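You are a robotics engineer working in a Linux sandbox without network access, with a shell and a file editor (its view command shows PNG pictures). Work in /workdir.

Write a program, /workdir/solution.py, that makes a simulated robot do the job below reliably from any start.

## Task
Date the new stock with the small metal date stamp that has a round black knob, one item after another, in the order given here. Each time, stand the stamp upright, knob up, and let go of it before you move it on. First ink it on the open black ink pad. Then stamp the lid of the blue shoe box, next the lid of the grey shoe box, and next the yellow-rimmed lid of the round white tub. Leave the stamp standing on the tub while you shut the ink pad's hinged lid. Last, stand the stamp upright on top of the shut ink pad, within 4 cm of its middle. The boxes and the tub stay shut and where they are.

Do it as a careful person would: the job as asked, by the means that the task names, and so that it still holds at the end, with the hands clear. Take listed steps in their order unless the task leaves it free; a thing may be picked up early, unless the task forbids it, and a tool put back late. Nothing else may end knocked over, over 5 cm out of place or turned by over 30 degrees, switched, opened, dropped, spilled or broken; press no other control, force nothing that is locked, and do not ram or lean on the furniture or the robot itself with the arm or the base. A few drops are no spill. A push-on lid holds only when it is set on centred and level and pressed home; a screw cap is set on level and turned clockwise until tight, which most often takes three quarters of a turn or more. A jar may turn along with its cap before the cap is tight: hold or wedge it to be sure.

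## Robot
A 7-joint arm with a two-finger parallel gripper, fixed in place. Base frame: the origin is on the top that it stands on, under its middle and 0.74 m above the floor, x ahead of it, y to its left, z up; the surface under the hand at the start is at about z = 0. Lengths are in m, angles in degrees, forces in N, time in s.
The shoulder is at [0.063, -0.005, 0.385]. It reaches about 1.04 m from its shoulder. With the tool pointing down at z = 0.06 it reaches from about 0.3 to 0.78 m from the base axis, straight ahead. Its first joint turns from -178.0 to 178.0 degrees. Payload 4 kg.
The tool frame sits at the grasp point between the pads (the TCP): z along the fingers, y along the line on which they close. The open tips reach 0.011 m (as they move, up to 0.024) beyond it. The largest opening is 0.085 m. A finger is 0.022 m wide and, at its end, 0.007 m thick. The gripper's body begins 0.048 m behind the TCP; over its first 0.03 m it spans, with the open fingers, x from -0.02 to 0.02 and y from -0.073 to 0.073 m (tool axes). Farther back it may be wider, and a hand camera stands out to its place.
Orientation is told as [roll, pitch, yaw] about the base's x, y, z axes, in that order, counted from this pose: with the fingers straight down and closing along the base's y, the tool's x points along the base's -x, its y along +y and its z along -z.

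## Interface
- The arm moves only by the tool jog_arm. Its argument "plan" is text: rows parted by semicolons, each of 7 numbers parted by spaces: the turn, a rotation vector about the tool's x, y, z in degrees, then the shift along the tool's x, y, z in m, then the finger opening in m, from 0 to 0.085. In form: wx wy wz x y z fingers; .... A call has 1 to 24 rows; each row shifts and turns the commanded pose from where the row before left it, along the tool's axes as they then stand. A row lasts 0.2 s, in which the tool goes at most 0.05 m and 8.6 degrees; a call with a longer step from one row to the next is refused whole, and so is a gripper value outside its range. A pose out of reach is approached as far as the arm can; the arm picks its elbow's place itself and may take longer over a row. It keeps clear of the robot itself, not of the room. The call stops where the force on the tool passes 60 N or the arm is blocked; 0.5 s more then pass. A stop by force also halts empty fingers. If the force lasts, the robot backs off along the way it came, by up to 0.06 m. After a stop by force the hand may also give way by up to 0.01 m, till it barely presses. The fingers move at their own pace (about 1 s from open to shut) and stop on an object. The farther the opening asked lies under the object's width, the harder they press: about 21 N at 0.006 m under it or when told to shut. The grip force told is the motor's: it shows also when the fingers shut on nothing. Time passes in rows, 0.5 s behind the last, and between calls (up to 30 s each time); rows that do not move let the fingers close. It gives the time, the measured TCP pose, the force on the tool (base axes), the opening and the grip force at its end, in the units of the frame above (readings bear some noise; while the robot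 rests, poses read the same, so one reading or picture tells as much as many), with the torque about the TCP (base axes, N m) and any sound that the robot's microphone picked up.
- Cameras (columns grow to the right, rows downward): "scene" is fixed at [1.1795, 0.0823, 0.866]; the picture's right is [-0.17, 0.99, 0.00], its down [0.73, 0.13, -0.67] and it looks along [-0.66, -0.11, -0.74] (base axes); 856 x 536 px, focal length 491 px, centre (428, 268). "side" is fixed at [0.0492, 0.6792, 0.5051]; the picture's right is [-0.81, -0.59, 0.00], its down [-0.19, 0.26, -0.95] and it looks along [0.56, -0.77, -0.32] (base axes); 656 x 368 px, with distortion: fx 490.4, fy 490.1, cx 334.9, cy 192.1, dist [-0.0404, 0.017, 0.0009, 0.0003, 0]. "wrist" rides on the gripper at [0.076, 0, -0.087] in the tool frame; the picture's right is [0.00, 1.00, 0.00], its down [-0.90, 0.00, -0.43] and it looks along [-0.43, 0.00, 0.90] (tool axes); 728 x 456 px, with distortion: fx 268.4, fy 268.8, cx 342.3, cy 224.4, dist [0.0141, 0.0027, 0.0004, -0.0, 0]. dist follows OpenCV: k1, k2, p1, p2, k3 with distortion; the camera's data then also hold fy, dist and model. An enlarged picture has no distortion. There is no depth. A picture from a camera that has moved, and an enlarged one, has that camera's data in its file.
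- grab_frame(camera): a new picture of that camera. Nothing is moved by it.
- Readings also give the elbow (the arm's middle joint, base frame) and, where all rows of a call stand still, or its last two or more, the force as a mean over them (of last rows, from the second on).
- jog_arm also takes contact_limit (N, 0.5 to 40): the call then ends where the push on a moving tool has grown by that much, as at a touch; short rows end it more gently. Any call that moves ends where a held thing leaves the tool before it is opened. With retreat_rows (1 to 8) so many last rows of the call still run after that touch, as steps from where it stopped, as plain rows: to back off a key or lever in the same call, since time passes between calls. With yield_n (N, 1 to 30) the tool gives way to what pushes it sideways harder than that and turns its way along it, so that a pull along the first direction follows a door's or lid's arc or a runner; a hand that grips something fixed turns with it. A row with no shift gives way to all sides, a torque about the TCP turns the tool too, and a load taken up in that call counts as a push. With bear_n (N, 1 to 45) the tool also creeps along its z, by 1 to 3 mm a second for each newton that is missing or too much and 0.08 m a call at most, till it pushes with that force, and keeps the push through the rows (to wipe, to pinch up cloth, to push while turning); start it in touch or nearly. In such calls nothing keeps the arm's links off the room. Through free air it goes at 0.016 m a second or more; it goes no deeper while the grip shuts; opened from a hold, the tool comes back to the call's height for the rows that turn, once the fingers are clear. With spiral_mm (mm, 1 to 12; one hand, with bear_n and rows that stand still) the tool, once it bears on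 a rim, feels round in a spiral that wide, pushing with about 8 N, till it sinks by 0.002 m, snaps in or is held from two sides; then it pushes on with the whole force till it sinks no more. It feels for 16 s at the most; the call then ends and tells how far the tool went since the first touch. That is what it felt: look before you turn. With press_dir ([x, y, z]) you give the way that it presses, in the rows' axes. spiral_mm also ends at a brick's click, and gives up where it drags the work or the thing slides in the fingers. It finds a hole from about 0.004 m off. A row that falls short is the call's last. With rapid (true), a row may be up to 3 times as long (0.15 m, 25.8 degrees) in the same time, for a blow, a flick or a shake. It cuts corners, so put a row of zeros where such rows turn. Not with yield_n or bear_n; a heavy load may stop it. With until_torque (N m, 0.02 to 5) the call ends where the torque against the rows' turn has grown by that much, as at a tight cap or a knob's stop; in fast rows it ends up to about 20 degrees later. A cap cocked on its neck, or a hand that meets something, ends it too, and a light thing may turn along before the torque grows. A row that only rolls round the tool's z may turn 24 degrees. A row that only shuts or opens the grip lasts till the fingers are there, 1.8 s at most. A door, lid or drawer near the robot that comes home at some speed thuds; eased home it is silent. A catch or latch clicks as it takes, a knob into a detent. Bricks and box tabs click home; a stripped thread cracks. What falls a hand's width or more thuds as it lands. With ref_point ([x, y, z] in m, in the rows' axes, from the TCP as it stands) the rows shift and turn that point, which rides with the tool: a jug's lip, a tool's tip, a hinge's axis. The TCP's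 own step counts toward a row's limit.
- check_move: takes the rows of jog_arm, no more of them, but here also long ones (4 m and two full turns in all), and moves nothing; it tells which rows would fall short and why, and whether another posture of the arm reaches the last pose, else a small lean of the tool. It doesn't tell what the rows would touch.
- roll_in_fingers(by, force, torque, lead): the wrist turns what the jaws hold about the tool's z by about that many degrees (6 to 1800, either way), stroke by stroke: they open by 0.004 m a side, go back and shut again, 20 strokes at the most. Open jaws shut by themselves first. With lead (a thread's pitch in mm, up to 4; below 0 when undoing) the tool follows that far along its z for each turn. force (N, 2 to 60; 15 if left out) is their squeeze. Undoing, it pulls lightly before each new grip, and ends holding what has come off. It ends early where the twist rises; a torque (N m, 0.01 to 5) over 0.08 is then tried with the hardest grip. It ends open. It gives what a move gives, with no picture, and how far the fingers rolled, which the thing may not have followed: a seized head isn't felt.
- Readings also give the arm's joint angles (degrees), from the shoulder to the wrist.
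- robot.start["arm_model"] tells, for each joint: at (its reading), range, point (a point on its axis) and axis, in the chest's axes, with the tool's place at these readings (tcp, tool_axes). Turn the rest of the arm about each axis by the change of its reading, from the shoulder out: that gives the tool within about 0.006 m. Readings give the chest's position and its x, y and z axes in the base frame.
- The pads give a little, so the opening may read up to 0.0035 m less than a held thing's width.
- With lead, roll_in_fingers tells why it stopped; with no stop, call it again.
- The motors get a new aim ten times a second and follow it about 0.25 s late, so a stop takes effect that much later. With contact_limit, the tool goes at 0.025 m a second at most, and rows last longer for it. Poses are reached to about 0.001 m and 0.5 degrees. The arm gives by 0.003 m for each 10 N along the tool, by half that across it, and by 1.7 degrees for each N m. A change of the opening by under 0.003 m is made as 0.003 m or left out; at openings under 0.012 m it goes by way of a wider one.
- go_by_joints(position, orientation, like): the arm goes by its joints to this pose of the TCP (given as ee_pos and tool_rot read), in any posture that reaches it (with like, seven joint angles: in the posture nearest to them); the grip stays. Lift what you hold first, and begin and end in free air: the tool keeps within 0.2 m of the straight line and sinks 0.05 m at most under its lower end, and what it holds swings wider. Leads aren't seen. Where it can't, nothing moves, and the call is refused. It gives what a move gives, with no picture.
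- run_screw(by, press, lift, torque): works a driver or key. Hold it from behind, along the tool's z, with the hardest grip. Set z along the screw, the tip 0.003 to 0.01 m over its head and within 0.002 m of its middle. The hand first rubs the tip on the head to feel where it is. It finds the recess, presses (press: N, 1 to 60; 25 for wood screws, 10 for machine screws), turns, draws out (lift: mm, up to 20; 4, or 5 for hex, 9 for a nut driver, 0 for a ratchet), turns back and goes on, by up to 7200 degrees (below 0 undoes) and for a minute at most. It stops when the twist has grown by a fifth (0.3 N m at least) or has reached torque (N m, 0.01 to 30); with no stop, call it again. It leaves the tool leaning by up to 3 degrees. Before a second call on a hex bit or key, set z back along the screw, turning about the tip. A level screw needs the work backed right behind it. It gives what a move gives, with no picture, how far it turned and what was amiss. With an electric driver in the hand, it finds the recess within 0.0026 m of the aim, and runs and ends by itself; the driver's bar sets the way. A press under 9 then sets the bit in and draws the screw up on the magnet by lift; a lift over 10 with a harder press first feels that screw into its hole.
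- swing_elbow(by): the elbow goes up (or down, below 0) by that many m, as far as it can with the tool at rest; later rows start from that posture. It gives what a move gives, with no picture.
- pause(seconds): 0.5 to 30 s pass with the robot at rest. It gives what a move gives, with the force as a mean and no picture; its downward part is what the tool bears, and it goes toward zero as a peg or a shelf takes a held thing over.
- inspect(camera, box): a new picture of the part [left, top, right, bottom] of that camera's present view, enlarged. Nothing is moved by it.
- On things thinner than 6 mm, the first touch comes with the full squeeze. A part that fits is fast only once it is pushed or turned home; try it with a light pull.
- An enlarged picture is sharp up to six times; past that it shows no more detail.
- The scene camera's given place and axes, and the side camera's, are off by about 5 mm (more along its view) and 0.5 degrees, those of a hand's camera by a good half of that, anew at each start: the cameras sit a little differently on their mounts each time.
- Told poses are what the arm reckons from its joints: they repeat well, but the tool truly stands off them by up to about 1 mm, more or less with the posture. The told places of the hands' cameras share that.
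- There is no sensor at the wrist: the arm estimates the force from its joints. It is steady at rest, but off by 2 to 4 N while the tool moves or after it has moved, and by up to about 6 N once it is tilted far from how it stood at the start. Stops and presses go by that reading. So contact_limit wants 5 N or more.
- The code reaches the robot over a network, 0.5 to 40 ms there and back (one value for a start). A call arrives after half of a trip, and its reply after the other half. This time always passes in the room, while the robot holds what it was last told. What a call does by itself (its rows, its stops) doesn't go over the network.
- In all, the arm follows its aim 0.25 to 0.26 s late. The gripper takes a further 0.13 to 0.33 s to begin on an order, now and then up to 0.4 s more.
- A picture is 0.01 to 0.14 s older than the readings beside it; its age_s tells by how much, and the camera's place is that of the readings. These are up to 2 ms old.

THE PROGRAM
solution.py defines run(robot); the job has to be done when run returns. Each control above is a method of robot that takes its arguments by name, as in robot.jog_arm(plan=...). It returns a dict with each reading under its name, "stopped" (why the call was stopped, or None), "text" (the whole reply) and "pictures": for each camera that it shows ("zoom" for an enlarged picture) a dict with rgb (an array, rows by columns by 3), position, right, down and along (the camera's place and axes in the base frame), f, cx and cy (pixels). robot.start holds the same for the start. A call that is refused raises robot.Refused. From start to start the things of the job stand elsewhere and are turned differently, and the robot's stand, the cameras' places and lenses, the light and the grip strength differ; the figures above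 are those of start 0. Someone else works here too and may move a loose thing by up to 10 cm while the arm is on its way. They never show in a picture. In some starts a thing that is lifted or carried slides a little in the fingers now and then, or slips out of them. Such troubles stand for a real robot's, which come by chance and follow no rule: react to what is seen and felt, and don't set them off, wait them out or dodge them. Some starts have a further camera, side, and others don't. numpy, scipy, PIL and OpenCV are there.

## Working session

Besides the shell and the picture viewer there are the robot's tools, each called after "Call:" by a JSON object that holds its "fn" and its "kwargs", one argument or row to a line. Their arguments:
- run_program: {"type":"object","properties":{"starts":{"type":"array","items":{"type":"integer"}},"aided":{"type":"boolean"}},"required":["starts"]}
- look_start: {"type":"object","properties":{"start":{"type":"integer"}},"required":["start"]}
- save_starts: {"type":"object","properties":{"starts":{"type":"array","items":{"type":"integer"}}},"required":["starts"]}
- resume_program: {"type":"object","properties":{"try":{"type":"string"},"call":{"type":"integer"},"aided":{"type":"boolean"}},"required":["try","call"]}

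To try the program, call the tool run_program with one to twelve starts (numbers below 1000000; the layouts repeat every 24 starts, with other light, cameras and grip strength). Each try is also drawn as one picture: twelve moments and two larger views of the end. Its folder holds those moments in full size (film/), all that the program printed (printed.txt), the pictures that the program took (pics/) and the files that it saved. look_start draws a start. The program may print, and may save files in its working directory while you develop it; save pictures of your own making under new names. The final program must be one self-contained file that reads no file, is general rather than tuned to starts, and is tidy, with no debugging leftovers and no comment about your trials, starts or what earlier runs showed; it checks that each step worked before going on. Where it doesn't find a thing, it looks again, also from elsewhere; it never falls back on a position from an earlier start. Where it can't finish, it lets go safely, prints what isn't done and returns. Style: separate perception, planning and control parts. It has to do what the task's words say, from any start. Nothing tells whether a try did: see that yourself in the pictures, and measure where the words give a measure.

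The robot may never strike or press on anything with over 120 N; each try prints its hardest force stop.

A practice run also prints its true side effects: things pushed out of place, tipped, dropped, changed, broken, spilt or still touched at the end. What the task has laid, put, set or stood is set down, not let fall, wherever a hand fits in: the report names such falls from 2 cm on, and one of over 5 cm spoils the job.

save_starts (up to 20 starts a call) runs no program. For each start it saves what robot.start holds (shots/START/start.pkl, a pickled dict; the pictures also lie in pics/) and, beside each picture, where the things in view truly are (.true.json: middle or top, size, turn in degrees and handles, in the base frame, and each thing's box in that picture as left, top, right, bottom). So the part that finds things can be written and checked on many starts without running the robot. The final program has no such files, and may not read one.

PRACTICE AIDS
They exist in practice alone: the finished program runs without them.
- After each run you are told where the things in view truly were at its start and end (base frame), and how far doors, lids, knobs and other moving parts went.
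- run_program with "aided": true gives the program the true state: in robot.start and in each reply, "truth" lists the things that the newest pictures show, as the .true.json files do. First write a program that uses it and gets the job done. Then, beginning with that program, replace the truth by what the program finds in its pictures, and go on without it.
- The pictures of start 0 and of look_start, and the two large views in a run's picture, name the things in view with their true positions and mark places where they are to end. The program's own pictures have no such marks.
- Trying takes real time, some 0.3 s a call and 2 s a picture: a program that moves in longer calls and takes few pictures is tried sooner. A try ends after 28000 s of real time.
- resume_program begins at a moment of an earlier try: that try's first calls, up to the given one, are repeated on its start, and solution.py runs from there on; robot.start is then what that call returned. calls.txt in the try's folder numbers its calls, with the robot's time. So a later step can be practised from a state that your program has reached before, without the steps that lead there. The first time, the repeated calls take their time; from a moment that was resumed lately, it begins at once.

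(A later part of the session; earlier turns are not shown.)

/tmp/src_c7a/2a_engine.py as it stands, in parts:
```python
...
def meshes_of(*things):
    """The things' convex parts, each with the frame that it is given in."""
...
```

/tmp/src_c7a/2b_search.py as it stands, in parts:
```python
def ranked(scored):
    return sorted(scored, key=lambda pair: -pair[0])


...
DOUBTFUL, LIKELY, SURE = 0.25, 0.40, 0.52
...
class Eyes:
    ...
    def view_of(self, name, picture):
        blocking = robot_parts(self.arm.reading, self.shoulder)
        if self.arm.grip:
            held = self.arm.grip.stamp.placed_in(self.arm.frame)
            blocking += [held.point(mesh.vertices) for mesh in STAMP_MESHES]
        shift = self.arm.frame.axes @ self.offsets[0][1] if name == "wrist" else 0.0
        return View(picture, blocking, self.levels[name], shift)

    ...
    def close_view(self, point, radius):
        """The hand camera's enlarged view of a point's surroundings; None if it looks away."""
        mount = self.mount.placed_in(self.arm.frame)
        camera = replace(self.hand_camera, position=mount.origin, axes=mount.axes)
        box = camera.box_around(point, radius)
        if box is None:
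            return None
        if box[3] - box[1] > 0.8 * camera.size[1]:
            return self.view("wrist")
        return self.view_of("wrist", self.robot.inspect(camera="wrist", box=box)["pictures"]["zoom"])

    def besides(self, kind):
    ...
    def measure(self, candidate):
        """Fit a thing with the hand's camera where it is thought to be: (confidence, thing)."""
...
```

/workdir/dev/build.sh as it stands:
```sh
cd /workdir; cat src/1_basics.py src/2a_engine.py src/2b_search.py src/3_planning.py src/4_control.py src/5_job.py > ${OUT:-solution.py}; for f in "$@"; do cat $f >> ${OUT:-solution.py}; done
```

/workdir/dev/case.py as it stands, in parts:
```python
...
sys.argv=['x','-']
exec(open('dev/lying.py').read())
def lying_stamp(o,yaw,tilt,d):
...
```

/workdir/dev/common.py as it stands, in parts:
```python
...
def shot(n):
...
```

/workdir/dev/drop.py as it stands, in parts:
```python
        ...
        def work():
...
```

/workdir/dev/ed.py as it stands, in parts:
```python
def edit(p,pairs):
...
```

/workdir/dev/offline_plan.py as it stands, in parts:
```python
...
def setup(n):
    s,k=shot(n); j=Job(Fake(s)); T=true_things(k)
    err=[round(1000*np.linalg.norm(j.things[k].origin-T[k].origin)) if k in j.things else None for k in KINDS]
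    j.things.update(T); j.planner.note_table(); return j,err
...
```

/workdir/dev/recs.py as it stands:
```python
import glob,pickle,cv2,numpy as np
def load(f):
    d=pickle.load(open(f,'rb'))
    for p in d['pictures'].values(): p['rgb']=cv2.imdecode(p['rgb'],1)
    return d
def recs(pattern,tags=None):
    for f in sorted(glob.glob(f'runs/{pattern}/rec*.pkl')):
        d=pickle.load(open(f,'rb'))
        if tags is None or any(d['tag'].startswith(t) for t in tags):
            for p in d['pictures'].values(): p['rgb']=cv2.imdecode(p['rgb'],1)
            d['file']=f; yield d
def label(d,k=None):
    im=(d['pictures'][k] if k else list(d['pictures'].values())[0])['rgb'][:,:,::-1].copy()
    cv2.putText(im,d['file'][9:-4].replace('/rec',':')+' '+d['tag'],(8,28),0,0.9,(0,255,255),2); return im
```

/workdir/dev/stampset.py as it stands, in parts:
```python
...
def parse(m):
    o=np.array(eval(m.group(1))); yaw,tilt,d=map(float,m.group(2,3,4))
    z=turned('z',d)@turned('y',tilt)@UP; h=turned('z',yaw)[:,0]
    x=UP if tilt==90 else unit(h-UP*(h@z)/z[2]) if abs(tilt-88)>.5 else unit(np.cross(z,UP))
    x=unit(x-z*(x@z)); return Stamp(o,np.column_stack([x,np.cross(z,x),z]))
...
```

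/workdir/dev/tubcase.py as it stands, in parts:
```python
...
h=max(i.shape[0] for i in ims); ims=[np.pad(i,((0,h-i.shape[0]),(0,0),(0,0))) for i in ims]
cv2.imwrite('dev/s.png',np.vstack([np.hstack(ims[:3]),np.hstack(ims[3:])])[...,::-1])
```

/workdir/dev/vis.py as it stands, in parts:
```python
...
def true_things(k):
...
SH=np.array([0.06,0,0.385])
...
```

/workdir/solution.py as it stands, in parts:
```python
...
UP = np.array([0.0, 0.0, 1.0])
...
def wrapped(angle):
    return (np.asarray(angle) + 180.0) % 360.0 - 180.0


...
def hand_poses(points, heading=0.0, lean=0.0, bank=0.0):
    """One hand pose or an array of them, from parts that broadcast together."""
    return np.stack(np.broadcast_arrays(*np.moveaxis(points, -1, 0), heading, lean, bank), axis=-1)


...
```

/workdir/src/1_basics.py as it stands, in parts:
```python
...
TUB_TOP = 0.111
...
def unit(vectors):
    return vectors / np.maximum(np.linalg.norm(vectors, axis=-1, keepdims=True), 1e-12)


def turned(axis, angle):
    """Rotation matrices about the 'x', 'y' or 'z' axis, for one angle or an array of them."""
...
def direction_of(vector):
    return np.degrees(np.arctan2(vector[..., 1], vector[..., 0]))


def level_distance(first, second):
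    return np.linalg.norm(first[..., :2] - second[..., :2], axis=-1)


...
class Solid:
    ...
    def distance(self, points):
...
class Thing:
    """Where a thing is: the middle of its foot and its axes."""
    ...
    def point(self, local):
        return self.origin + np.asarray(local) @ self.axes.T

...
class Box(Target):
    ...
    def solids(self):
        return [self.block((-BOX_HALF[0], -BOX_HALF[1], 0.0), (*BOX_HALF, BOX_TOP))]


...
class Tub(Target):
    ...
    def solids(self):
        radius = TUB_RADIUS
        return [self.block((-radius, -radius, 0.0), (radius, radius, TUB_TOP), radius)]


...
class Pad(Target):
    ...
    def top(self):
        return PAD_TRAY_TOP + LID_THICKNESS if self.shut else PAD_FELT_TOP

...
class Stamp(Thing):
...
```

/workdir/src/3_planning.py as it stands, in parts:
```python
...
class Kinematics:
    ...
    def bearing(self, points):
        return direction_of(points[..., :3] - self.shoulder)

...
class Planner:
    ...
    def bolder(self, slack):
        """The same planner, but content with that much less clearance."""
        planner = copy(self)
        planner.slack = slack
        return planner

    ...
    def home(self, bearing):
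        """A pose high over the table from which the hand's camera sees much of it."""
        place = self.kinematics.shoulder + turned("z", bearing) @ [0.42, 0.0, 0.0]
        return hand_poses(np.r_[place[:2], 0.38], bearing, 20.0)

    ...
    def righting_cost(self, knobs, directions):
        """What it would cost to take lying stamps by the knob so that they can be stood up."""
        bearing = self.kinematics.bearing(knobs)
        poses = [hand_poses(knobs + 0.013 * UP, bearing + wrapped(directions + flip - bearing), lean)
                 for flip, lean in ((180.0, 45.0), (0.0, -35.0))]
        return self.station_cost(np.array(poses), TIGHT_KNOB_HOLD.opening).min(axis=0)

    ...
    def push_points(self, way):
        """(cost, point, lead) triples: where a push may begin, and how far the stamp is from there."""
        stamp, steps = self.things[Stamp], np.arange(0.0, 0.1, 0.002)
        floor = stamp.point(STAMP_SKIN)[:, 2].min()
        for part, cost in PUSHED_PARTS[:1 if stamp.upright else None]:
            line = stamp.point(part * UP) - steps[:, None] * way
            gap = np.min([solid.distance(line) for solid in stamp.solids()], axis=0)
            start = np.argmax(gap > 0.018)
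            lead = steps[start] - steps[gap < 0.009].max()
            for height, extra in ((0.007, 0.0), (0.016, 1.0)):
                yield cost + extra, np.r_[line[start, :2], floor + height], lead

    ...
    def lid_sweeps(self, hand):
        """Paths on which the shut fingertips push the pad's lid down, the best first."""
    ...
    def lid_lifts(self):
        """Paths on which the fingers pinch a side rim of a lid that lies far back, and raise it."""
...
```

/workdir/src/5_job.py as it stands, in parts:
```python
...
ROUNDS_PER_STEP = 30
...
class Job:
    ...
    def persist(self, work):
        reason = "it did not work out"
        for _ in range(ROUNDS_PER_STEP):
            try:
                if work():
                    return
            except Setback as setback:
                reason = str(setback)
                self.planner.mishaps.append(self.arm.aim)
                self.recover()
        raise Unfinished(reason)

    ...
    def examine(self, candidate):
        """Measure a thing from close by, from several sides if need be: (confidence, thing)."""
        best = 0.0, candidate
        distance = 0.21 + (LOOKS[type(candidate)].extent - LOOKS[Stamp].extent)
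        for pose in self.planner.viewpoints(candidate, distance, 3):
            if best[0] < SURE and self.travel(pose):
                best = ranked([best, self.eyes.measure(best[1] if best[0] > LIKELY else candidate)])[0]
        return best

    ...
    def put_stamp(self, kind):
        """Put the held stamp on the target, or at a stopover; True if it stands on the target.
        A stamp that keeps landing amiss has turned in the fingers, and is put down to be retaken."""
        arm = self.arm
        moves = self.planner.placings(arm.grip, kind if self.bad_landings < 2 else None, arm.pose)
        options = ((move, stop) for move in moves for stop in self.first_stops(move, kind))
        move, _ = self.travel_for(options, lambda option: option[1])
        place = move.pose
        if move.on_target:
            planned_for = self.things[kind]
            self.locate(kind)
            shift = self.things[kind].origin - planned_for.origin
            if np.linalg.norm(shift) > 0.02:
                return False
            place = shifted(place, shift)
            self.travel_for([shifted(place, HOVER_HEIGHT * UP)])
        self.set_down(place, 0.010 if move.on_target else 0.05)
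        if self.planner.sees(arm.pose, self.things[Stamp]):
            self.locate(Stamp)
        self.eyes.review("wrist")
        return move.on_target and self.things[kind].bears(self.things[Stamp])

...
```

```bash
cd /workdir; cat > /tmp/e3.py <<'EOF'
import sys; sys.path.insert(0,'/workdir/dev')
from ed import edit
edit('2b_search.py',[
('''        return self.view_of("wrist", self.robot.inspect(camera="wrist", box=box)["pictures"]["zoom"])
''','''        reply = self.robot.inspect(camera="wrist", box=box)
        return self.view_of("wrist", reply["pictures"]["zoom"])
'''),
])
edit('3_planning.py',[
('''        bearing = self.kinematics.bearing(knobs)
        poses = [hand_poses(knobs + 0.013 * UP, bearing + wrapped(directions + flip - bearing), lean)
''','''        bearing, points = self.kinematics.bearing(knobs), knobs + 0.013 * UP
        poses = [hand_poses(points, bearing + wrapped(directions + flip - bearing), lean)
'''),
('''"""(cost, point, lead) triples: where a push may begin, and how far the stamp is from there."""''',
 '''"""(cost, point, lead) triples: where a push may begin, and how far before the stamp."""'''),
])
edit('5_job.py',[
('''                best = ranked([best, self.eyes.measure(best[1] if best[0] > LIKELY else candidate)])[0]
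''','''                guess = best[1] if best[0] > LIKELY else candidate
                best = ranked([best, self.eyes.measure(guess)])[0]
'''),
('''        A stamp that keeps landing amiss has turned in the fingers, and is put down to be retaken."""''',
 '''        One that keeps landing amiss has turned in the fingers, and is put down to be retaken."""'''),
('''        reason = "it did not work out"
        for _ in range(ROUNDS_PER_STEP):
            try:
                if work():
                    return
''','''        """Repeat a round of work, recovering from setbacks, until it tells that it is done."""
        for _ in range(ROUNDS_PER_STEP):
            try:
                if work():
                    return
                reason = "it did not work out"
'''),
])
EOF
python3 /tmp/e3.py; bash dev/build.sh; awk 'length>100{print FILENAME":"FNR": "$0}' src/*.py; python3 dev/unused.py; grep -n -B3 -A1 "^# =====.*" solution.py | head -70; grep -n "^def ranked" -B4 solution.py; tail -c 300 solution.py; cp -r src /tmp/src_c7b
```

```text
unused ['_', '__init__', 'run']
undefined set()
17-from scipy.spatial import ConvexHull
18-from scipy.spatial.transform import Rotation
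19-
20:# ======================================================================================
21-# Shapes
22:# ======================================================================================
23-
--
354-                self.block((-radius, -radius, high[2]), (radius, radius, STAMP_HEIGHT), radius)]
355-
356-
357:# ======================================================================================
358-# Perception
359:# ======================================================================================
360-
--
973-    return lambda points: level_distance(points, middle_of(thing)) < radius
974-
975-
976:# ======================================================================================
977-# Planning
978:# ======================================================================================
979-
--
1586-                    best = cost, Route(rises[0], first, last, goal)
1587-        return best[1]
1588-
1589:# ======================================================================================
1590-# Control
1591:# ======================================================================================
1592-
--
1733-        self.order(self.robot.pause, seconds=seconds)
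1734-
1735-
1736:# ======================================================================================
1737-# The job
1738:# ======================================================================================
1739-
589-    shifts = np.array(list(itertools.product(line, line, [0.0])))
590-    return shifts[np.linalg.norm(shifts, axis=1) <= radius]
591-
592-
593:def ranked(scored):
robot)
    steps = job.steps()
    try:
        while steps:
            job.persist(steps[0][1])
            steps.pop(0)
    except Exception as reason:
        print(f"Not done: {', '.join(name for name, _ in steps)} ({reason}).")
    with suppress(Setback, robot.Refused):
        job.withdraw()
```

```bash
cd /workdir; echo >> src/3_planning.py; bash dev/build.sh; python3 -c "import ast;ast.parse(open('solution.py').read())"; grep -c "truth" solution.py; md5sum solution.py
```

```text
0
0780def9487c96e3b2c6bcb9f3298cf2  solution.py
```

Call:
{"fn": "run_program", "kwargs": {
  "starts": [20,21,22,23]
}}

```text
start 20: the program ran to its end; ended at 206 s after 137 calls; force stops 0; side effects: none; picture: runs/023_start20/film.png
truly, at the start (base frame, m): date stamp middle [0.343, 0.009, 0.041], turned -84.0 degrees; ink pad middle [0.622, 0.055, 0.007], turned 13.0 degrees; box lid middle [0.875, -0.27, 0.102], turned 180.0 degrees; box lid middle [0.455, -0.27, 0.102], turned 180.0 degrees; lid middle [0.837, 0.017, 0.106], turned 122.0 degrees; ink pad lid middle [0.61, 0.108, 0.04], turned to 110.1 degrees (shut 0.0, open 180.0); green-striped trainer middle [0.182, -0.431, 0.447], turned -90.0 degrees; trail shoe middle [0.181, -0.438, 0.278], turned -89.0 degrees; shoe box middle [0.455, -0.27, 0.058], turned 180.0 degrees; knit trainer middle [0.171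, -0.445, 0.623], turned -88.0 degrees; green-striped trainer middle [0.069, -0.431, 0.446], turned -91.0 degrees; trail shoe middle [0.068, -0.44, 0.277], turned -91.0 degrees; shoelace middle [0.142, -0.457, 0.638]; mesh trainer middle [0.171, -0.438, 0.101], turned -89.0 degrees; knit trainer middle [0.071, -0.437, 0.622], turned -88.0 degrees
truly, at the end (base frame, m): date stamp middle [0.624, 0.055, 0.056], turned -41.0 degrees; ink pad middle [0.622, 0.055, 0.007], turned 13.0 degrees; box lid middle [0.875, -0.27, 0.102], turned 180.0 degrees; box lid middle [0.455, -0.27, 0.102], turned 180.0 degrees; lid middle [0.837, 0.017, 0.106], turned 122.0 degrees; ink pad lid middle [0.622, 0.055, 0.014], turned to -0.0 degrees (shut 0.0, open 180.0); soda crystals tub middle [0.837, 0.017, 0.054], turned 122.0 degrees; shoe box middle [0.455, -0.27, 0.058], turned 180.0 degrees
truly, parts that move: ink pad lid turns from 0 (shut) to 180 (open) degrees: 110.1 at the start, -0 to 110.1 on the way, -0 at the end

start 21: the program ran to its end; ended at 184 s after 127 calls; force stops 0; side effects: none; picture: runs/023_start21/film.png
truly, at the start (base frame, m): date stamp middle [0.422, 0.406, 0.041], turned -155.0 degrees; ink pad middle [0.473, 0.092, 0.007], turned 132.0 degrees; box lid middle [0.278, -0.17, 0.102], turned 90.0 degrees; box lid middle [0.278, 0.25, 0.102], turned 90.0 degrees; lid middle [0.495, -0.218, 0.106], turned 16.0 degrees; ink pad lid middle [0.433, 0.056, 0.04], turned to 110.1 degrees (shut 0.0, open 180.0); shoe box middle [0.278, 0.25, 0.058], turned 90.0 degrees
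truly, at the end (base frame, m): date stamp middle [0.473, 0.093, 0.056], turned -130.0 degrees; ink pad middle [0.473, 0.092, 0.007], turned 132.0 degrees; box lid middle [0.278, -0.17, 0.102], turned 90.0 degrees; box lid middle [0.278, 0.25, 0.102], turned 90.0 degrees; lid middle [0.495, -0.218, 0.106], turned 16.0 degrees; ink pad lid middle [0.473, 0.092, 0.014], turned to -0.0 degrees (shut 0.0, open 180.0); shoe box middle [0.278, 0.25, 0.058], turned 90.0 degrees; soda crystals tub middle [0.495, -0.218, 0.054], turned 16.0 degrees; shoe box middle [0.278, -0.17, 0.058], turned 90.0 degrees
truly, parts that move: ink pad lid turns from 0 (shut) to 180 (open) degrees: 110.1 at the start, -0 to 110.1 on the way, -0 at the end

start 22: the program ran to its end; ended at 203 s after 137 calls; force stops 0; side effects: none; picture: runs/023_start22/film.png
truly, at the start (base frame, m): date stamp middle [0.308, -0.053, 0.041], turned -144.0 degrees; ink pad middle [0.525, 0.11, 0.007], turned -149.0 degrees; box lid middle [0.87, -0.294, 0.102], turned 180.0 degrees; box lid middle [0.45, -0.294, 0.102], turned 180.0 degrees; lid middle [0.797, 0.03, 0.106], turned 121.0 degrees; ink pad lid middle [0.553, 0.063, 0.04], turned to 110.1 degrees (shut 0.0, open 180.0); green-striped trainer middle [0.082, -0.331, 0.447], turned -90.0 degrees; trail shoe middle [0.081, -0.338, 0.278], turned -89.0 degrees; shoe box middle [0.45, -0.294, 0.058], turned 180.0 degrees; trail shoe middle [-0.031, -0.34, 0.277], turned -91.0 degrees; mesh trainer middle [0.071, -0.338, 0.101], turned -89.0 degrees
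truly, at the end (base frame, m): date stamp middle [0.526, 0.109, 0.056], turned 170.0 degrees; ink pad middle [0.525, 0.11, 0.007], turned -149.0 degrees; box lid middle [0.87, -0.294, 0.102], turned 180.0 degrees; box lid middle [0.45, -0.294, 0.102], turned 180.0 degrees; lid middle [0.797, 0.03, 0.106], turned 121.0 degrees; ink pad lid middle [0.525, 0.11, 0.014], turned to -0.0 degrees (shut 0.0, open 180.0); soda crystals tub middle [0.797, 0.03, 0.054], turned 121.0 degrees
truly, parts that move: ink pad lid turns from 0 (shut) to 180 (open) degrees: 110.1 at the start, -0 to 110.1 on the way, -0 at the end

start 23: the program ran to its end; ended at 693 s after 461 calls; force stops 0; side effects: none; picture: runs/023_start23/film.png
truly, at the start (base frame, m): date stamp middle [0.329, 0.176, 0.041], turned -8.0 degrees; ink pad middle [0.59, 0.54, 0.007], turned -152.0 degrees; box lid middle [0.769, 0.387, 0.102], turned -135.0 degrees; box lid middle [0.472, 0.09, 0.102], turned -135.0 degrees; lid middle [0.71, 0.711, 0.106], turned 13.0 degrees; ink pad lid middle [0.615, 0.492, 0.04], turned to 110.1 degrees (shut 0.0, open 180.0)
truly, at the end (base frame, m): date stamp middle [0.712, 0.713, 0.151], turned -49.0 degrees; ink pad middle [0.592, 0.539, 0.007], turned -149.0 degrees; box lid middle [0.769, 0.387, 0.102], turned -135.0 degrees; box lid middle [0.472, 0.09, 0.102], turned -135.0 degrees; lid middle [0.71, 0.711, 0.106], turned 13.0 degrees; ink pad lid middle [0.621, 0.491, 0.039], turned to 112.8 degrees (shut 0.0, open 180.0)
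truly, parts that move: ink pad lid turns from 0 (shut) to 180 (open) degrees: 110.1 at the start, 110.1 to 112.8 on the way, 112.8 at the end
Not done: shut the ink pad, stand the stamp on the shut pad (there is no way to reach it).
```

View /workdir/runs/023_start23/film.png

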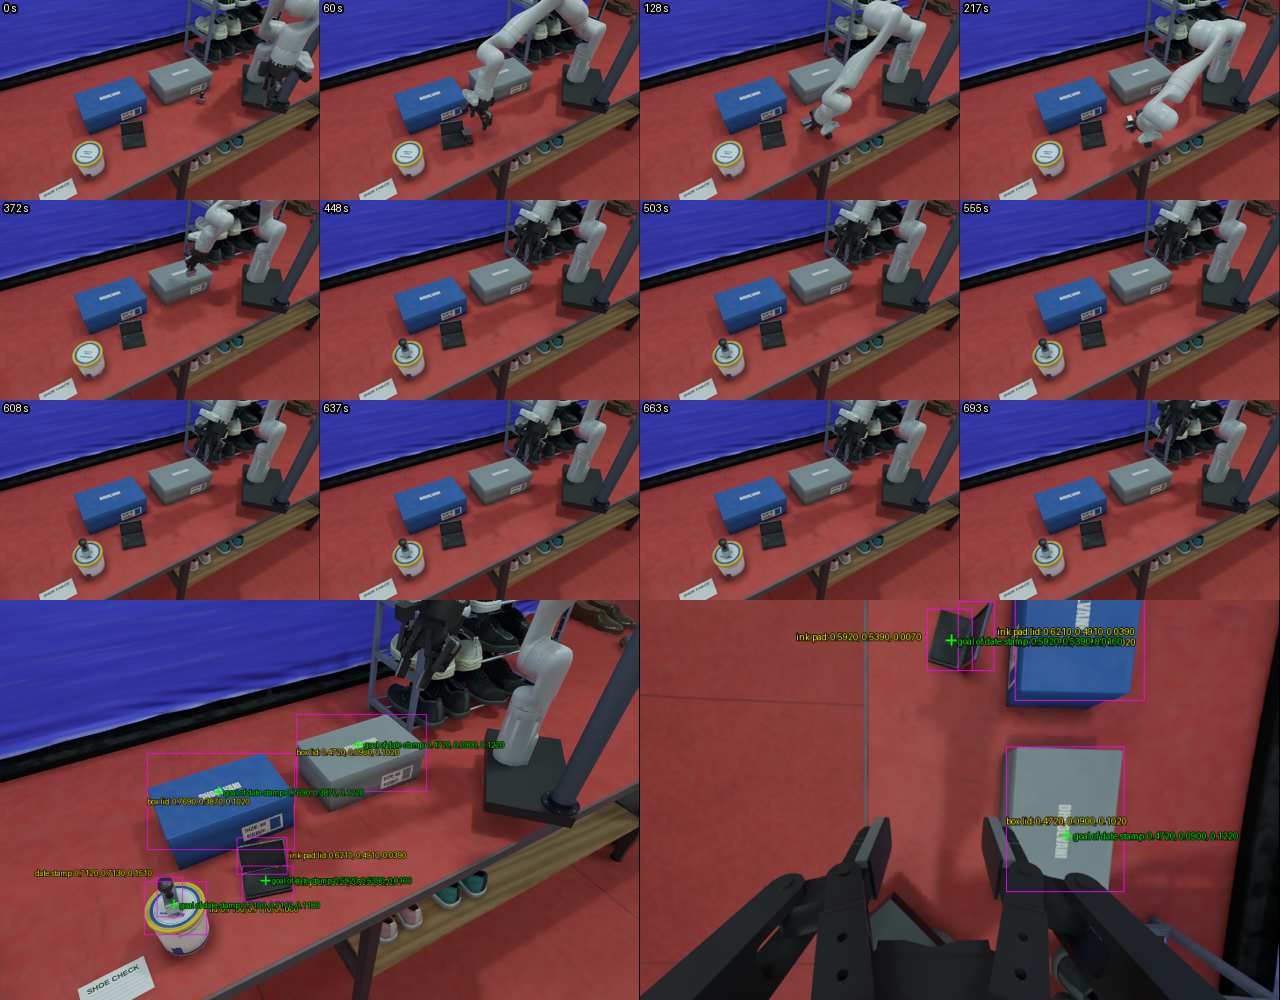

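```bash
cd /workdir; ls runs/023_start23; sed -n '88,135p' runs/023_start23/calls.txt | cut -c1-200
```

```text
calls.txt
film
film.png
pics
printed.txt
solution.py
88 166.4 s go_by_joints
89 167.3 s jog_arm
90 167.3 s inspect
91 168.0 s grab_frame
92 169.8 s jog_arm
93 174.2 s go_by_joints
94 174.2 s inspect
95 176.0 s jog_arm
96 177.3 s jog_arm
97 179.7 s jog_arm
98 181.0 s jog_arm
99 182.0 s jog_arm
100 183.4 s jog_arm
101 186.7 s go_by_joints
102 190.0 s go_by_joints
103 193.3 s go_by_joints
104 197.4 s jog_arm
105 199.5 s jog_arm
106 200.6 s jog_arm
107 202.3 s jog_arm
108 202.4 s inspect
109 204.0 s grab_frame
110 204.1 s grab_frame
111 205.4 s jog_arm
112 208.8 s go_by_joints
113 212.1 s go_by_joints
114 215.3 s go_by_joints
115 215.3 s inspect
116 216.7 s grab_frame
117 218.6 s go_by_joints
118 218.7 s inspect
119 220.4 s jog_arm
120 221.7 s jog_arm
121 224.1 s jog_arm
122 225.4 s jog_arm
123 226.4 s jog_arm
124 228.6 s jog_arm
125 230.1 s jog_arm
126 232.2 s pause
127 233.5 s jog_arm
128 234.6 s jog_arm
129 236.2 s jog_arm
130 239.7 s go_by_joints
131 239.8 s grab_frame
132 240.0 s grab_frame
133 240.1 s grab_frame
134 246.6 s go_by_joints
135 249.2 s go_by_joints
```

Call:
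{"fn": "save_starts", "kwargs": {
  "starts": [20,21,22,23]
}}

```text
shots/20: start.pkl, pics/000_scene.true.json, pics/000_wrist.true.json, pics/000_side.true.json
shots/21: start.pkl, pics/000_scene.true.json, pics/000_wrist.true.json, pics/000_side.true.json
shots/22: start.pkl, pics/000_scene.true.json, pics/000_wrist.true.json, pics/000_side.true.json
shots/23: start.pkl, pics/000_scene.true.json, pics/000_wrist.true.json, pics/000_side.true.json
```

```bash
cd /workdir; OMP_NUM_THREADS=1 python3 dev/offline_plan.py 20 23; cat > /tmp/d.py <<'EOF'
import sys; sys.argv=['x','-']
exec(open('dev/lying.py').read())
j,_=setup(23); pl=j.planner; K=j.kinematics; T=j.things
T[Stamp]=Stamp(T[Tub].origin+TUB_TOP*UP)
for ang,turn in((110,0),(113,3)):
  T[Pad]=replace(T[Pad],lid_angle=ang,axes=turned('z',-152+turn))
  lid=T[Pad].lid(); top=lid.point([[x,-.072,.008] for x in(-.055,0,.055)])
  print('gap',T[BlueBox].solids()[0].distance(top),top.round(3))
  hand=pl.home(K.bearing(T[Pad].origin))
  for s in(0,.003,.007): print(s,len(pl.bolder(s).lid_sweeps(hand)),len(pl.bolder(s).lid_lifts()))
EOF
OMP_NUM_THREADS=1 python3 /tmp/d.py; bash dev/build.sh dev/tap.py
```

```text
20 [19, 1, 14, 6, 13]  P[L-20 -40>-40 o0 c0+0 b0u6] B[L35 50>0 o0 c0+0 b10u4] G[L40 0>-50 o0 c0+0 b14u4] T[L40 -50>-40 o0 c0+0 b10u4] lid(-90,10) P[L20 0>0 o0 c0+0 b8u4] J4 121 11s
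21 [5, 13, 2, 8, 10]  P[L-15 -40>-10 o0 c2+0 b2u10!] B[L-15 0>0 o0 c0+0 b0u4] G[L-20 0>-70 o0 c0+1 b0u4] T[L-20 -70>-100 o0 c1+0 b0u4] lid(-51,-10) P[L0 -70>-40 o0 c0+0 b1u4] J4 119 13s
22 [7, 1, 6, 10, 8]  P[L-25 40>50 o0 c0+0 b0u8] B[L35 50>0 o0 c0+0 b10u4] G[L35 0>-40 o0 c0+0 b10u4] T[L35 -40>-40 o0 c0+0 b9u4] lid(-59,-10) P[L15 -30>-20 o0 c0+0 b3u4] J4 126 11s
gap [0.05351354 0.06959398 0.08567443] [[0.671 0.506 0.073]
 [0.622 0.48  0.073]
 [0.573 0.454 0.073]]
0 0 0
0.003 3 0
0.007 5 0
gap [0.05208082 0.06538653 0.07869223] [[0.674 0.507 0.071]
 [0.627 0.479 0.071]
 [0.58  0.45  0.071]]
0 0 0
0.003 2 0
0.007 4 0
```

Call:
{"fn": "run_program", "kwargs": {
  "starts": [23,47],
  "aided": true
}}

```text
start 23: the program ran to its end; ended at 268 s after 161 calls; force stops 0; side effects: none; picture: runs/025_start23/film.png
truly, at the start (base frame, m): date stamp middle [0.329, 0.176, 0.041], turned -8.0 degrees; ink pad middle [0.59, 0.54, 0.007], turned -152.0 degrees; box lid middle [0.769, 0.387, 0.102], turned -135.0 degrees; box lid middle [0.472, 0.09, 0.102], turned -135.0 degrees; lid middle [0.71, 0.711, 0.106], turned 13.0 degrees; ink pad lid middle [0.615, 0.492, 0.04], turned to 110.1 degrees (shut 0.0, open 180.0)
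truly, at the end (base frame, m): date stamp middle [0.589, 0.541, 0.056], turned -96.0 degrees; ink pad middle [0.59, 0.541, 0.007], turned -152.0 degrees; box lid middle [0.769, 0.387, 0.102], turned -135.0 degrees; box lid middle [0.472, 0.09, 0.102], turned -135.0 degrees; lid middle [0.71, 0.711, 0.106], turned 13.0 degrees; ink pad lid middle [0.59, 0.541, 0.014], turned to -0.0 degrees (shut 0.0, open 180.0); shoe box middle [0.769, 0.387, 0.058], turned -135.0 degrees; soda crystals tub middle [0.71, 0.711, 0.054], turned 13.0 degrees; shoe box middle [0.472, 0.09, 0.058], turned -135.0 degrees
truly, parts that move: ink pad lid turns from 0 (shut) to 180 (open) degrees: 110.1 at the start, -0 to 110.1 on the way, -0 at the end
NOTE 22 36.2 ['stopped: the held thing left the tool; the commanded pose is now the measured one']
SETBACK 22 36.2 travel_for the stamp has left the fingers
calls 161 pics 45 clock 267.9 cpu 36 {'take_stamp': 6, 'put_stamp': 6, 'push': 0, 'find': 1, 'shut_pad': 2, 'go_home': 1}

start 47: the program ran to its end; ended at 506 s after 319 calls; force stops 0; side effects: none; picture: runs/025_start47/film.png
truly, at the start (base frame, m): date stamp middle [0.329, 0.176, 0.041], turned -8.0 degrees; ink pad middle [0.59, 0.54, 0.007], turned -152.0 degrees; box lid middle [0.769, 0.387, 0.102], turned -135.0 degrees; box lid middle [0.472, 0.09, 0.102], turned -135.0 degrees; lid middle [0.71, 0.711, 0.106], turned 13.0 degrees; ink pad lid middle [0.615, 0.492, 0.04], turned to 110.1 degrees (shut 0.0, open 180.0); shoe box middle [0.472, 0.09, 0.058], turned -135.0 degrees; green-striped trainer middle [0.363, -0.246, 0.447], turned -45.0 degrees
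truly, at the end (base frame, m): date stamp middle [0.711, 0.712, 0.151], turned -39.0 degrees; ink pad middle [0.59, 0.54, 0.007], turned -152.0 degrees; box lid middle [0.769, 0.387, 0.102], turned -135.0 degrees; box lid middle [0.472, 0.09, 0.102], turned -135.0 degrees; lid middle [0.71, 0.711, 0.106], turned 13.0 degrees; ink pad lid middle [0.615, 0.492, 0.04], turned to 110.1 degrees (shut 0.0, open 180.0)
truly, parts that move: ink pad lid turns from 0 (shut) to 180 (open) degrees: 110.1 at the start, 110.1 to 110.1 on the way, 110.1 at the end
SETBACK 113 172.7 travel_for there is no way to reach it
SETBACK 120 184.1 travel_for there is no way to reach it
SETBACK 127 195.6 travel_for there is no way to reach it
SETBACK 134 206.9 travel_for there is no way to reach it
SETBACK 141 218.2 travel_for there is no way to reach it
SETBACK 148 229.6 travel_for there is no way to reach it
SETBACK 155 240.9 travel_for there is no way to reach it
SETBACK 162 252.2 travel_for there is no way to reach it
SETBACK 169 263.6 travel_for there is no way to reach it
SETBACK 177 275.8 travel_for there is no way to reach it
SETBACK 184 287.2 travel_for there is no way to reach it
SETBACK 191 298.6 travel_for there is no way to reach it
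SETBACK 199 310.6 travel_for there is no way to reach it
SETBACK 206 321.9 travel_for there is no way to reach it
SETBACK 213 333.3 travel_for there is no way to reach it
SETBACK 220 344.6 travel_for there is no way to reach it
SETBACK 227 356.0 travel_for there is no way to reach it
SETBACK 234 367.3 travel_for there is no way to reach it
SETBACK 241 378.7 travel_for there is no way to reach it
SETBACK 248 390.2 travel_for there is no way to reach it
SETBACK 255 401.6 travel_for there is no way to reach it
SETBACK 262 412.9 travel_for there is no way to reach it
SETBACK 269 424.2 travel_for there is no way to reach it
SETBACK 276 435.7 travel_for there is no way to reach it
SETBACK 283 447.1 travel_for there is no way to reach it
SETBACK 290 458.5 travel_for there is no way to reach it
SETBACK 297 470.0 travel_for there is no way to reach it
SETBACK 304 481.3 travel_for there is no way to reach it
SETBACK 311 492.9 travel_for there is no way to reach it
SETBACK 318 504.3 travel_for there is no way to reach it
Not done: shut the ink pad, stand the stamp on the shut pad (there is no way to reach it).
calls 319 pics 117 clock 505.6 cpu 67 {'take_stamp': 4, 'put_stamp': 4, 'push': 0, 'find': 0, 'shut_pad': 30, 'go_home': 31}
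```

```bash
cd /workdir; ls runs/023_start23/pics | grep png | head -70 | tr '\n' ' '; cat > dev/contact.py <<'EOF'
import sys,glob,cv2,numpy as np
run,a,b,pat=sys.argv[1],int(sys.argv[2]),int(sys.argv[3]),sys.argv[4]
fs=[f for f in sorted(glob.glob(f'runs/{run}/pics/*{pat}*.png')+glob.glob(f'runs/{run}/pics/*{pat}*.jpg')) if a<=int(f.split('/')[-1][:3])<=b]
ims=[]
for f in fs:
    im=cv2.imread(f); s=200/max(im.shape[:2]); im=cv2.resize(im,None,fx=s,fy=s,interpolation=cv2.INTER_AREA); t=np.zeros((200,200,3),np.uint8); t[:im.shape[0],:im.shape[1]]=im
    cv2.putText(t,f.split('/')[-1][:-4],(3,14),0,.45,(0,255,255)); ims.append(t)
while len(ims)%7: ims.append(0*ims[0])
cv2.imwrite('dev/s.png',np.vstack([np.hstack(ims[i:i+7]) for i in range(0,len(ims),7)]))
EOF
python3 dev/contact.py 023_start23 0 75 zoom
```

```text
000_scene.png 000_side.png 000_wrist.png 004_wrist.png 005_scene.png 006_side.png 007_wrist.png 012_zoom.png 013_zoom.png 014_scene.png 020_zoom.png 037_wrist.png 038_scene.png 039_side.png 042_zoom.png 043_scene.png 048_zoom.png 049_scene.png 056_zoom.png 071_zoom.png 072_wrist.png 074_scene.png 082_zoom.png 105_wrist.png 106_scene.png 107_side.png 112_zoom.png 113_scene.png 116_zoom.png 133_zoom.png 134_wrist.png 135_scene.png 141_zoom.png 142_scene.png 144_zoom.png 158_wrist.png 159_scene.png 160_side.png 163_zoom.png 164_scene.png 170_zoom.png 185_zoom.png 186_wrist.png 187_scene.png 191_zoom.png 202_zoom.png 210_zoom.png 211_wrist.png 212_scene.png 216_zoom.png 224_wrist.png 231_zoom.png 232_wrist.png 233_scene.png 235_zoom.png 244_wrist.png 252_zoom.png 253_wrist.png 254_scene.png 257_zoom.png 267_zoom.png 275_zoom.png 276_wrist.png 277_scene.png 281_zoom.png 282_zoom.png 286_scene.png 289_zoom.png 290_zoom.png 293_scene.png 
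```

View /workdir/dev/s.png

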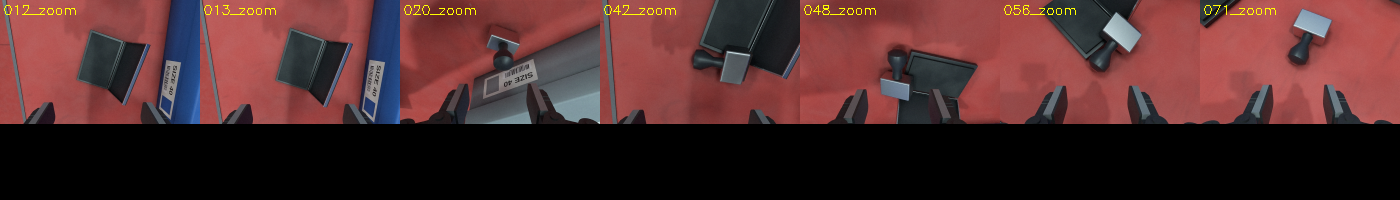

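```bash
cd /workdir; python3 dev/contact.py 023_start23 71 216 zoom; sed -n '70,165p' runs/023_start23/calls.txt | awk '{printf "%s:%s ", $1, substr($4,1,3)}'
```

```text
70:jog 71:jog 72:go_ 73:go_ 74:go_ 75:go_ 76:jog 77:pau 78:jog 79:jog 80:jog 81:go_ 82:go_ 83:go_ 84:gra 85:gra 86:gra 87:go_ 88:go_ 89:jog 90:ins 91:gra 92:jog 93:go_ 94:ins 95:jog 96:jog 97:jog 98:jog 99:jog 100:jog 101:go_ 102:go_ 103:go_ 104:jog 105:jog 106:jog 107:jog 108:ins 109:gra 110:gra 111:jog 112:go_ 113:go_ 114:go_ 115:ins 116:gra 117:go_ 118:ins 119:jog 120:jog 121:jog 122:jog 123:jog 124:jog 125:jog 126:pau 127:jog 128:jog 129:jog 130:go_ 131:gra 132:gra 133:gra 134:go_ 135:go_ 136:ins 137:gra 138:jog 139:jog 140:go_ 141:go_ 142:jog 143:ins 144:jog 145:jog 146:jog 147:jog 148:jog 149:jog 150:go_ 151:jog 152:jog 153:jog 154:jog 155:jog 156:ins 157:gra 158:gra 159:jog 160:go_ 161:go_ 162:ins 163:jog 164:jog 165:jog 
```

View /workdir/dev/s.png

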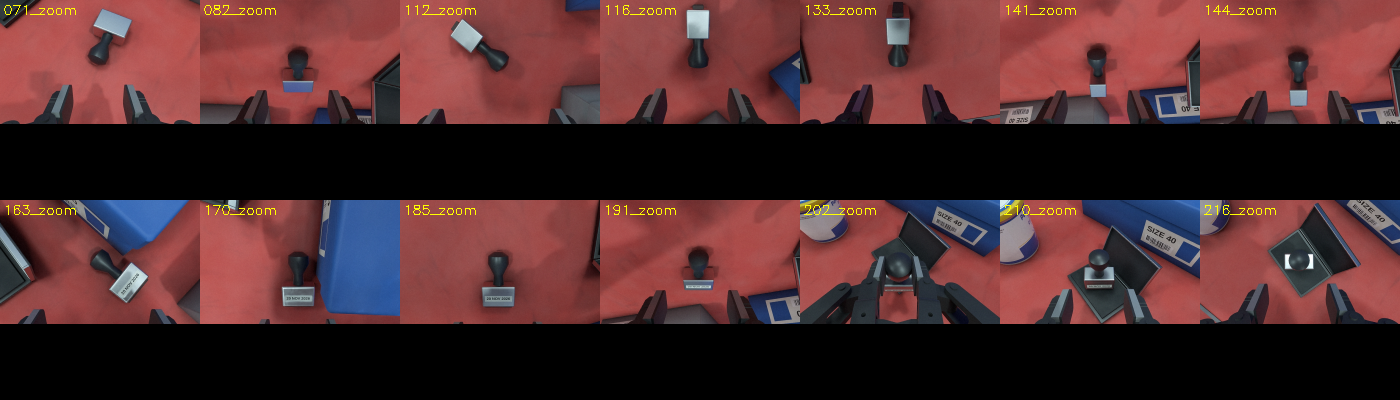

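```bash
cd /workdir; cat dev/common.py dev/vis.py | head -45; cat > /tmp/d.py <<'EOF'
import sys; sys.argv=['x','-']
exec(open('dev/lying.py').read())
for n in range(24):
    s,k=shot(n); T=true_things(k)
    g,b=T[GreyBox],T[BlueBox]; u=unit(b.origin-g.origin); v=np.cross(UP,u)
    if (T[Pad].origin-g.origin)@v<0: v=-v
    f=lambda t:np.round([(t.origin-g.origin)@u,(t.origin-g.origin)@v],2).tolist()
    pts=lambda t:np.vstack([fr.point(m.points) for m,fr in meshes_of(t)])
    d=lambda a,bs:round(1000*min(so.distance(pts(T[a])).min() for x in bs for so in T[x].solids()))
    r=lambda t:round(float(level_distance(t.origin,SH)),2)
    print(n,'dir',round(float(direction_of(u))),'base',f(Thing(np.zeros(3))),'S',f(T[Stamp]),r(T[Stamp]),'P',f(T[Pad]),r(T[Pad]),'T',f(T[Tub]),r(T[Tub]),'rB',r(b),'rG',r(g),'gaps S-box',d(Stamp,[GreyBox,BlueBox]),'S-P',d(Stamp,[Pad]),'P-box',d(Pad,[GreyBox,BlueBox]),'P-T',d(Pad,[Tub]),'T-box',d(Tub,[GreyBox,BlueBox]))
EOF
OMP_NUM_THREADS=1 python3 /tmp/d.py
```

```text
import sys,json,time,pickle,glob; sys.path.insert(0,'dev')
from recs import *; from sheet import sheet
def shot(n):
    s=pickle.load(open(f'shots/{n}/start.pkl','rb')); k={}
    for cam in s['pictures']:
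        for t in json.load(open(f'shots/{n}/pics/000_{cam}.true.json'))['things']:
            key=t['name']
            if key=='box lid':
                old=[q for q in k if q.startswith('box') and np.linalg.norm(np.subtract(k[q]['centre'],t['centre']))<0.2]
                key=old[0] if old else 'box%d'%sum(q.startswith('box') for q in k)
            k[key]=t
    return s,k
def named(T):
    a,b=T.pop('box0'),T.pop('box1')
    if np.linalg.norm(a.origin-T['tub'].origin)>np.linalg.norm(b.origin-T['tub'].origin): a,b=b,a
    T['blue box'],T['grey box']=a,b; return T
def draw(view,thing,im=None,col=(0,255,0),parts=None):
    im=view.rgb[:,:,::-1].copy() if im is None else im
    o=Outline(view,parts or meshes_of(thing))
    for p,n,l in zip(o.pixels,o.normals,o.lengths):
        t=np.array([n[1],-n[0]])*l*o.scale*0.3
        cv2.line(im,tuple(((p-t)*16).astype(int)),tuple(((p+t)*16).astype(int)),col,1,cv2.LINE_AA,4)
    return im
def crop(view,im,P,half):
    u=view.project(P); h=int(view.camera.pixels_per_metre(P)*half)
    return cv2.getRectSubPix(im,(int(2*h),int(2*h)),tuple(map(float,u)))
def true_things(k):
    out={}
    def base(t): return np.array([*t['centre'][:2],0.]),turned('z',t['yaw'])
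    t=k['date stamp']
    if t['tilt']<8: out[Stamp]=Stamp(np.array([*t['centre'][:2],t['foot_top_z'][0]]),turned('z',t['yaw']))
    out[Pad]=Pad(*base(k['ink pad']),k['ink pad lid']['now']); out[Tub]=Tub(*base(k['lid']))
    a,b=sorted((k['box0'],k['box1']),key=lambda t:np.linalg.norm(t['centre']-out[Tub].origin))
    out[BlueBox]=BlueBox(*base(a)); out[GreyBox]=GreyBox(*base(b))
    return out
SH=np.array([0.06,0,0.385])
def yawerr(a,b):
    e=direction_of(a.axes[:,0])-direction_of(b.axes[:,0])
    return float(wrapped(e) if isinstance(a,Pad) else 0 if isinstance(a,Tub) else wrapped(2*e)/2)
0 dir 0 base [-0.4, 0.3] S [-0.06, 0.27] 0.28 P [0.16, 0.35] 0.51 T [0.39, 0.47] 0.75 rB 0.82 rG 0.46 gaps S-box 144 S-P 157 P-box 180 P-T 113 T-box 311
1 dir 0 base [-0.4, 0.28] S [-0.03, 0.26] 0.31 P [0.06, 0.49] 0.45 T [0.28, 0.23] 0.62 rB 0.81 rG 0.44 gaps S-box 140 S-P 146 P-box 307 P-T 216 T-box 71
2 dir 45 base [-0.39, 0.22] S [0.12, 0.15] 0.47 P [0.25, 0.24] 0.6 T [0.58, 0.2] 0.93 rB 0.79 rG 0.39 gaps S-box 23 S-P 66 P-box 55 P-T 213 T-box 44
3 dir 0 base [-0.35, 0.27] S [-0.01, 0.46] 0.34 P [0.1, 0.26] 0.39 T [0.52, 0.38] 0.82 rB 0.76 rG 0.4 gaps S-box 332 S-P 168 P-box 79 P-T 312 T-box 219
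4 dir 0 base [-0.4, 0.29] S [-0.07, 0.32] 0.27 P [0.26, 0.36] 0.61 T [0.56, 0.26] 0.9 rB 0.81 rG 0.45 gaps S-box 192 S-P 247 P-box 206 P-T 186 T-box 105
5 dir 0 base [-0.55, 0.22] S [-0.2, 0.3] 0.3 P [0.3, 0.29] 0.79 T [0.5, 0.24] 0.99 rB 0.94 rG 0.54 gaps S-box 177 S-P 399 P-box 137 P-T 89 T-box 82
6 dir 0 base [-0.4, 0.05] S [-0.07, 0.29] 0.36 P [0.12, 0.26] 0.51 T [0.27, 0.23] 0.64 rB 0.76 rG 0.34 gaps S-box 161 S-P 123 P-box 82 P-T 41 T-box 75
7 dir -90 base [0.25, -0.29] S [-0.17, 0.27] 0.66 P [0.18, 0.26] 0.5 T [0.34, 0.19] 0.43 rB 0.29 rG 0.34 gaps S-box 145 S-P 258 P-box 104 P-T 68 T-box 28
8 dir 0 base [-0.45, 0.12] S [-0.1, 0.29] 0.34 P [0.16, 0.2] 0.56 T [0.51, 0.25] 0.91 rB 0.82 rG 0.41 gaps S-box 160 S-P 183 P-box 34 P-T 209 T-box 88
9 dir 0 base [-0.4, 0.13] S [-0.04, 0.28] 0.33 P [0.24, 0.19] 0.59 T [0.46, 0.25] 0.81 rB 0.77 rG 0.36 gaps S-box 157 S-P 240 P-box 18 P-T 83 T-box 90
10 dir -90 base [0.15, -0.28] S [-0.16, 0.3] 0.6 P [0.3, 0.25] 0.49 T [0.57, 0.19] 0.59 rB 0.35 rG 0.27 gaps S-box 174 S-P 348 P-box 70 P-T 163 T-box 28
11 dir 0 base [-0.45, 0.2] S [-0.12, 0.47] 0.38 P [0.06, 0.39] 0.49 T [0.34, 0.31] 0.74 rB 0.83 rG 0.44 gaps S-box 343 S-P 136 P-box 210 P-T 150 T-box 155
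12 dir 0 base [-0.44, 0.27] S [-0.09, 0.17] 0.31 P [0.01, 0.24] 0.4 T [0.48, 0.25] 0.86 rB 0.85 rG 0.47 gaps S-box 53 S-P 45 P-box 79 P-T 336 T-box 93
13 dir 0 base [-0.45, 0.3] S [-0.14, 0.4] 0.27 P [0.11, 0.3] 0.5 T [0.41, 0.33] 0.8 rB 0.86 rG 0.49 gaps S-box 271 S-P 186 P-box 145 P-T 174 T-box 174
14 dir 0 base [-0.4, 0.14] S [0.03, 0.16] 0.37 P [0.28, 0.28] 0.64 T [0.46, 0.2] 0.8 rB 0.77 rG 0.37 gaps S-box 38 S-P 198 P-box 137 P-T 75 T-box 40
15 dir 0 base [-0.4, 0.14] S [-0.06, 0.24] 0.3 P [0.27, 0.24] 0.62 T [0.42, 0.2] 0.77 rB 0.77 rG 0.37 gaps S-box 113 S-P 235 P-box 86 P-T 65 T-box 41
16 dir 0 base [-0.47, 0.22] S [-0.17, 0.17] 0.25 P [0.28, 0.23] 0.69 T [0.55, 0.32] 0.97 rB 0.86 rG 0.46 gaps S-box 49 S-P 365 P-box 93 P-T 160 T-box 162
17 dir 0 base [-0.4, 0.2] S [-0.02, 0.16] 0.33 P [0.02, 0.37] 0.4 T [0.47, 0.41] 0.84 rB 0.79 rG 0.39 gaps S-box 37 S-P 127 P-box 198 P-T 336 T-box 250
18 dir 0 base [-0.41, 0.22] S [0.12, 0.41] 0.5 P [0.15, 0.3] 0.5 T [0.41, 0.22] 0.76 rB 0.8 rG 0.41 gaps S-box 284 S-P 29 P-box 124 P-T 161 T-box 66
19 dir 0 base [-0.4, 0.18] S [0.01, 0.34] 0.38 P [0.16, 0.2] 0.5 T [0.54, 0.22] 0.88 rB 0.78 rG 0.38 gaps S-box 214 S-P 118 P-box 19 P-T 267 T-box 57
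20 dir 0 base [-0.46, 0.27] S [-0.11, 0.28] 0.28 P [0.17, 0.32] 0.56 T [0.38, 0.29] 0.78 rB 0.86 rG 0.48 gaps S-box 154 S-P 212 P-box 178 P-T 95 T-box 128
21 dir -90 base [0.25, -0.28] S [-0.16, 0.14] 0.54 P [0.16, 0.19] 0.42 T [0.47, 0.22] 0.49 rB 0.28 rG 0.33 gaps S-box 18 S-P 235 P-box 8 P-T 168 T-box 58
22 dir 0 base [-0.45, 0.29] S [-0.14, 0.24] 0.25 P [0.08, 0.4] 0.48 T [0.35, 0.32] 0.74 rB 0.86 rG 0.49 gaps S-box 117 S-P 191 P-box 218 P-T 138 T-box 165
23 dir 45 base [-0.4, 0.27] S [-0.04, 0.16] 0.32 P [0.4, 0.23] 0.76 T [0.61, 0.27] 0.96 rB 0.81 rG 0.42 gaps S-box 36 S-P 349 P-box 54 P-T 85 T-box 114
```

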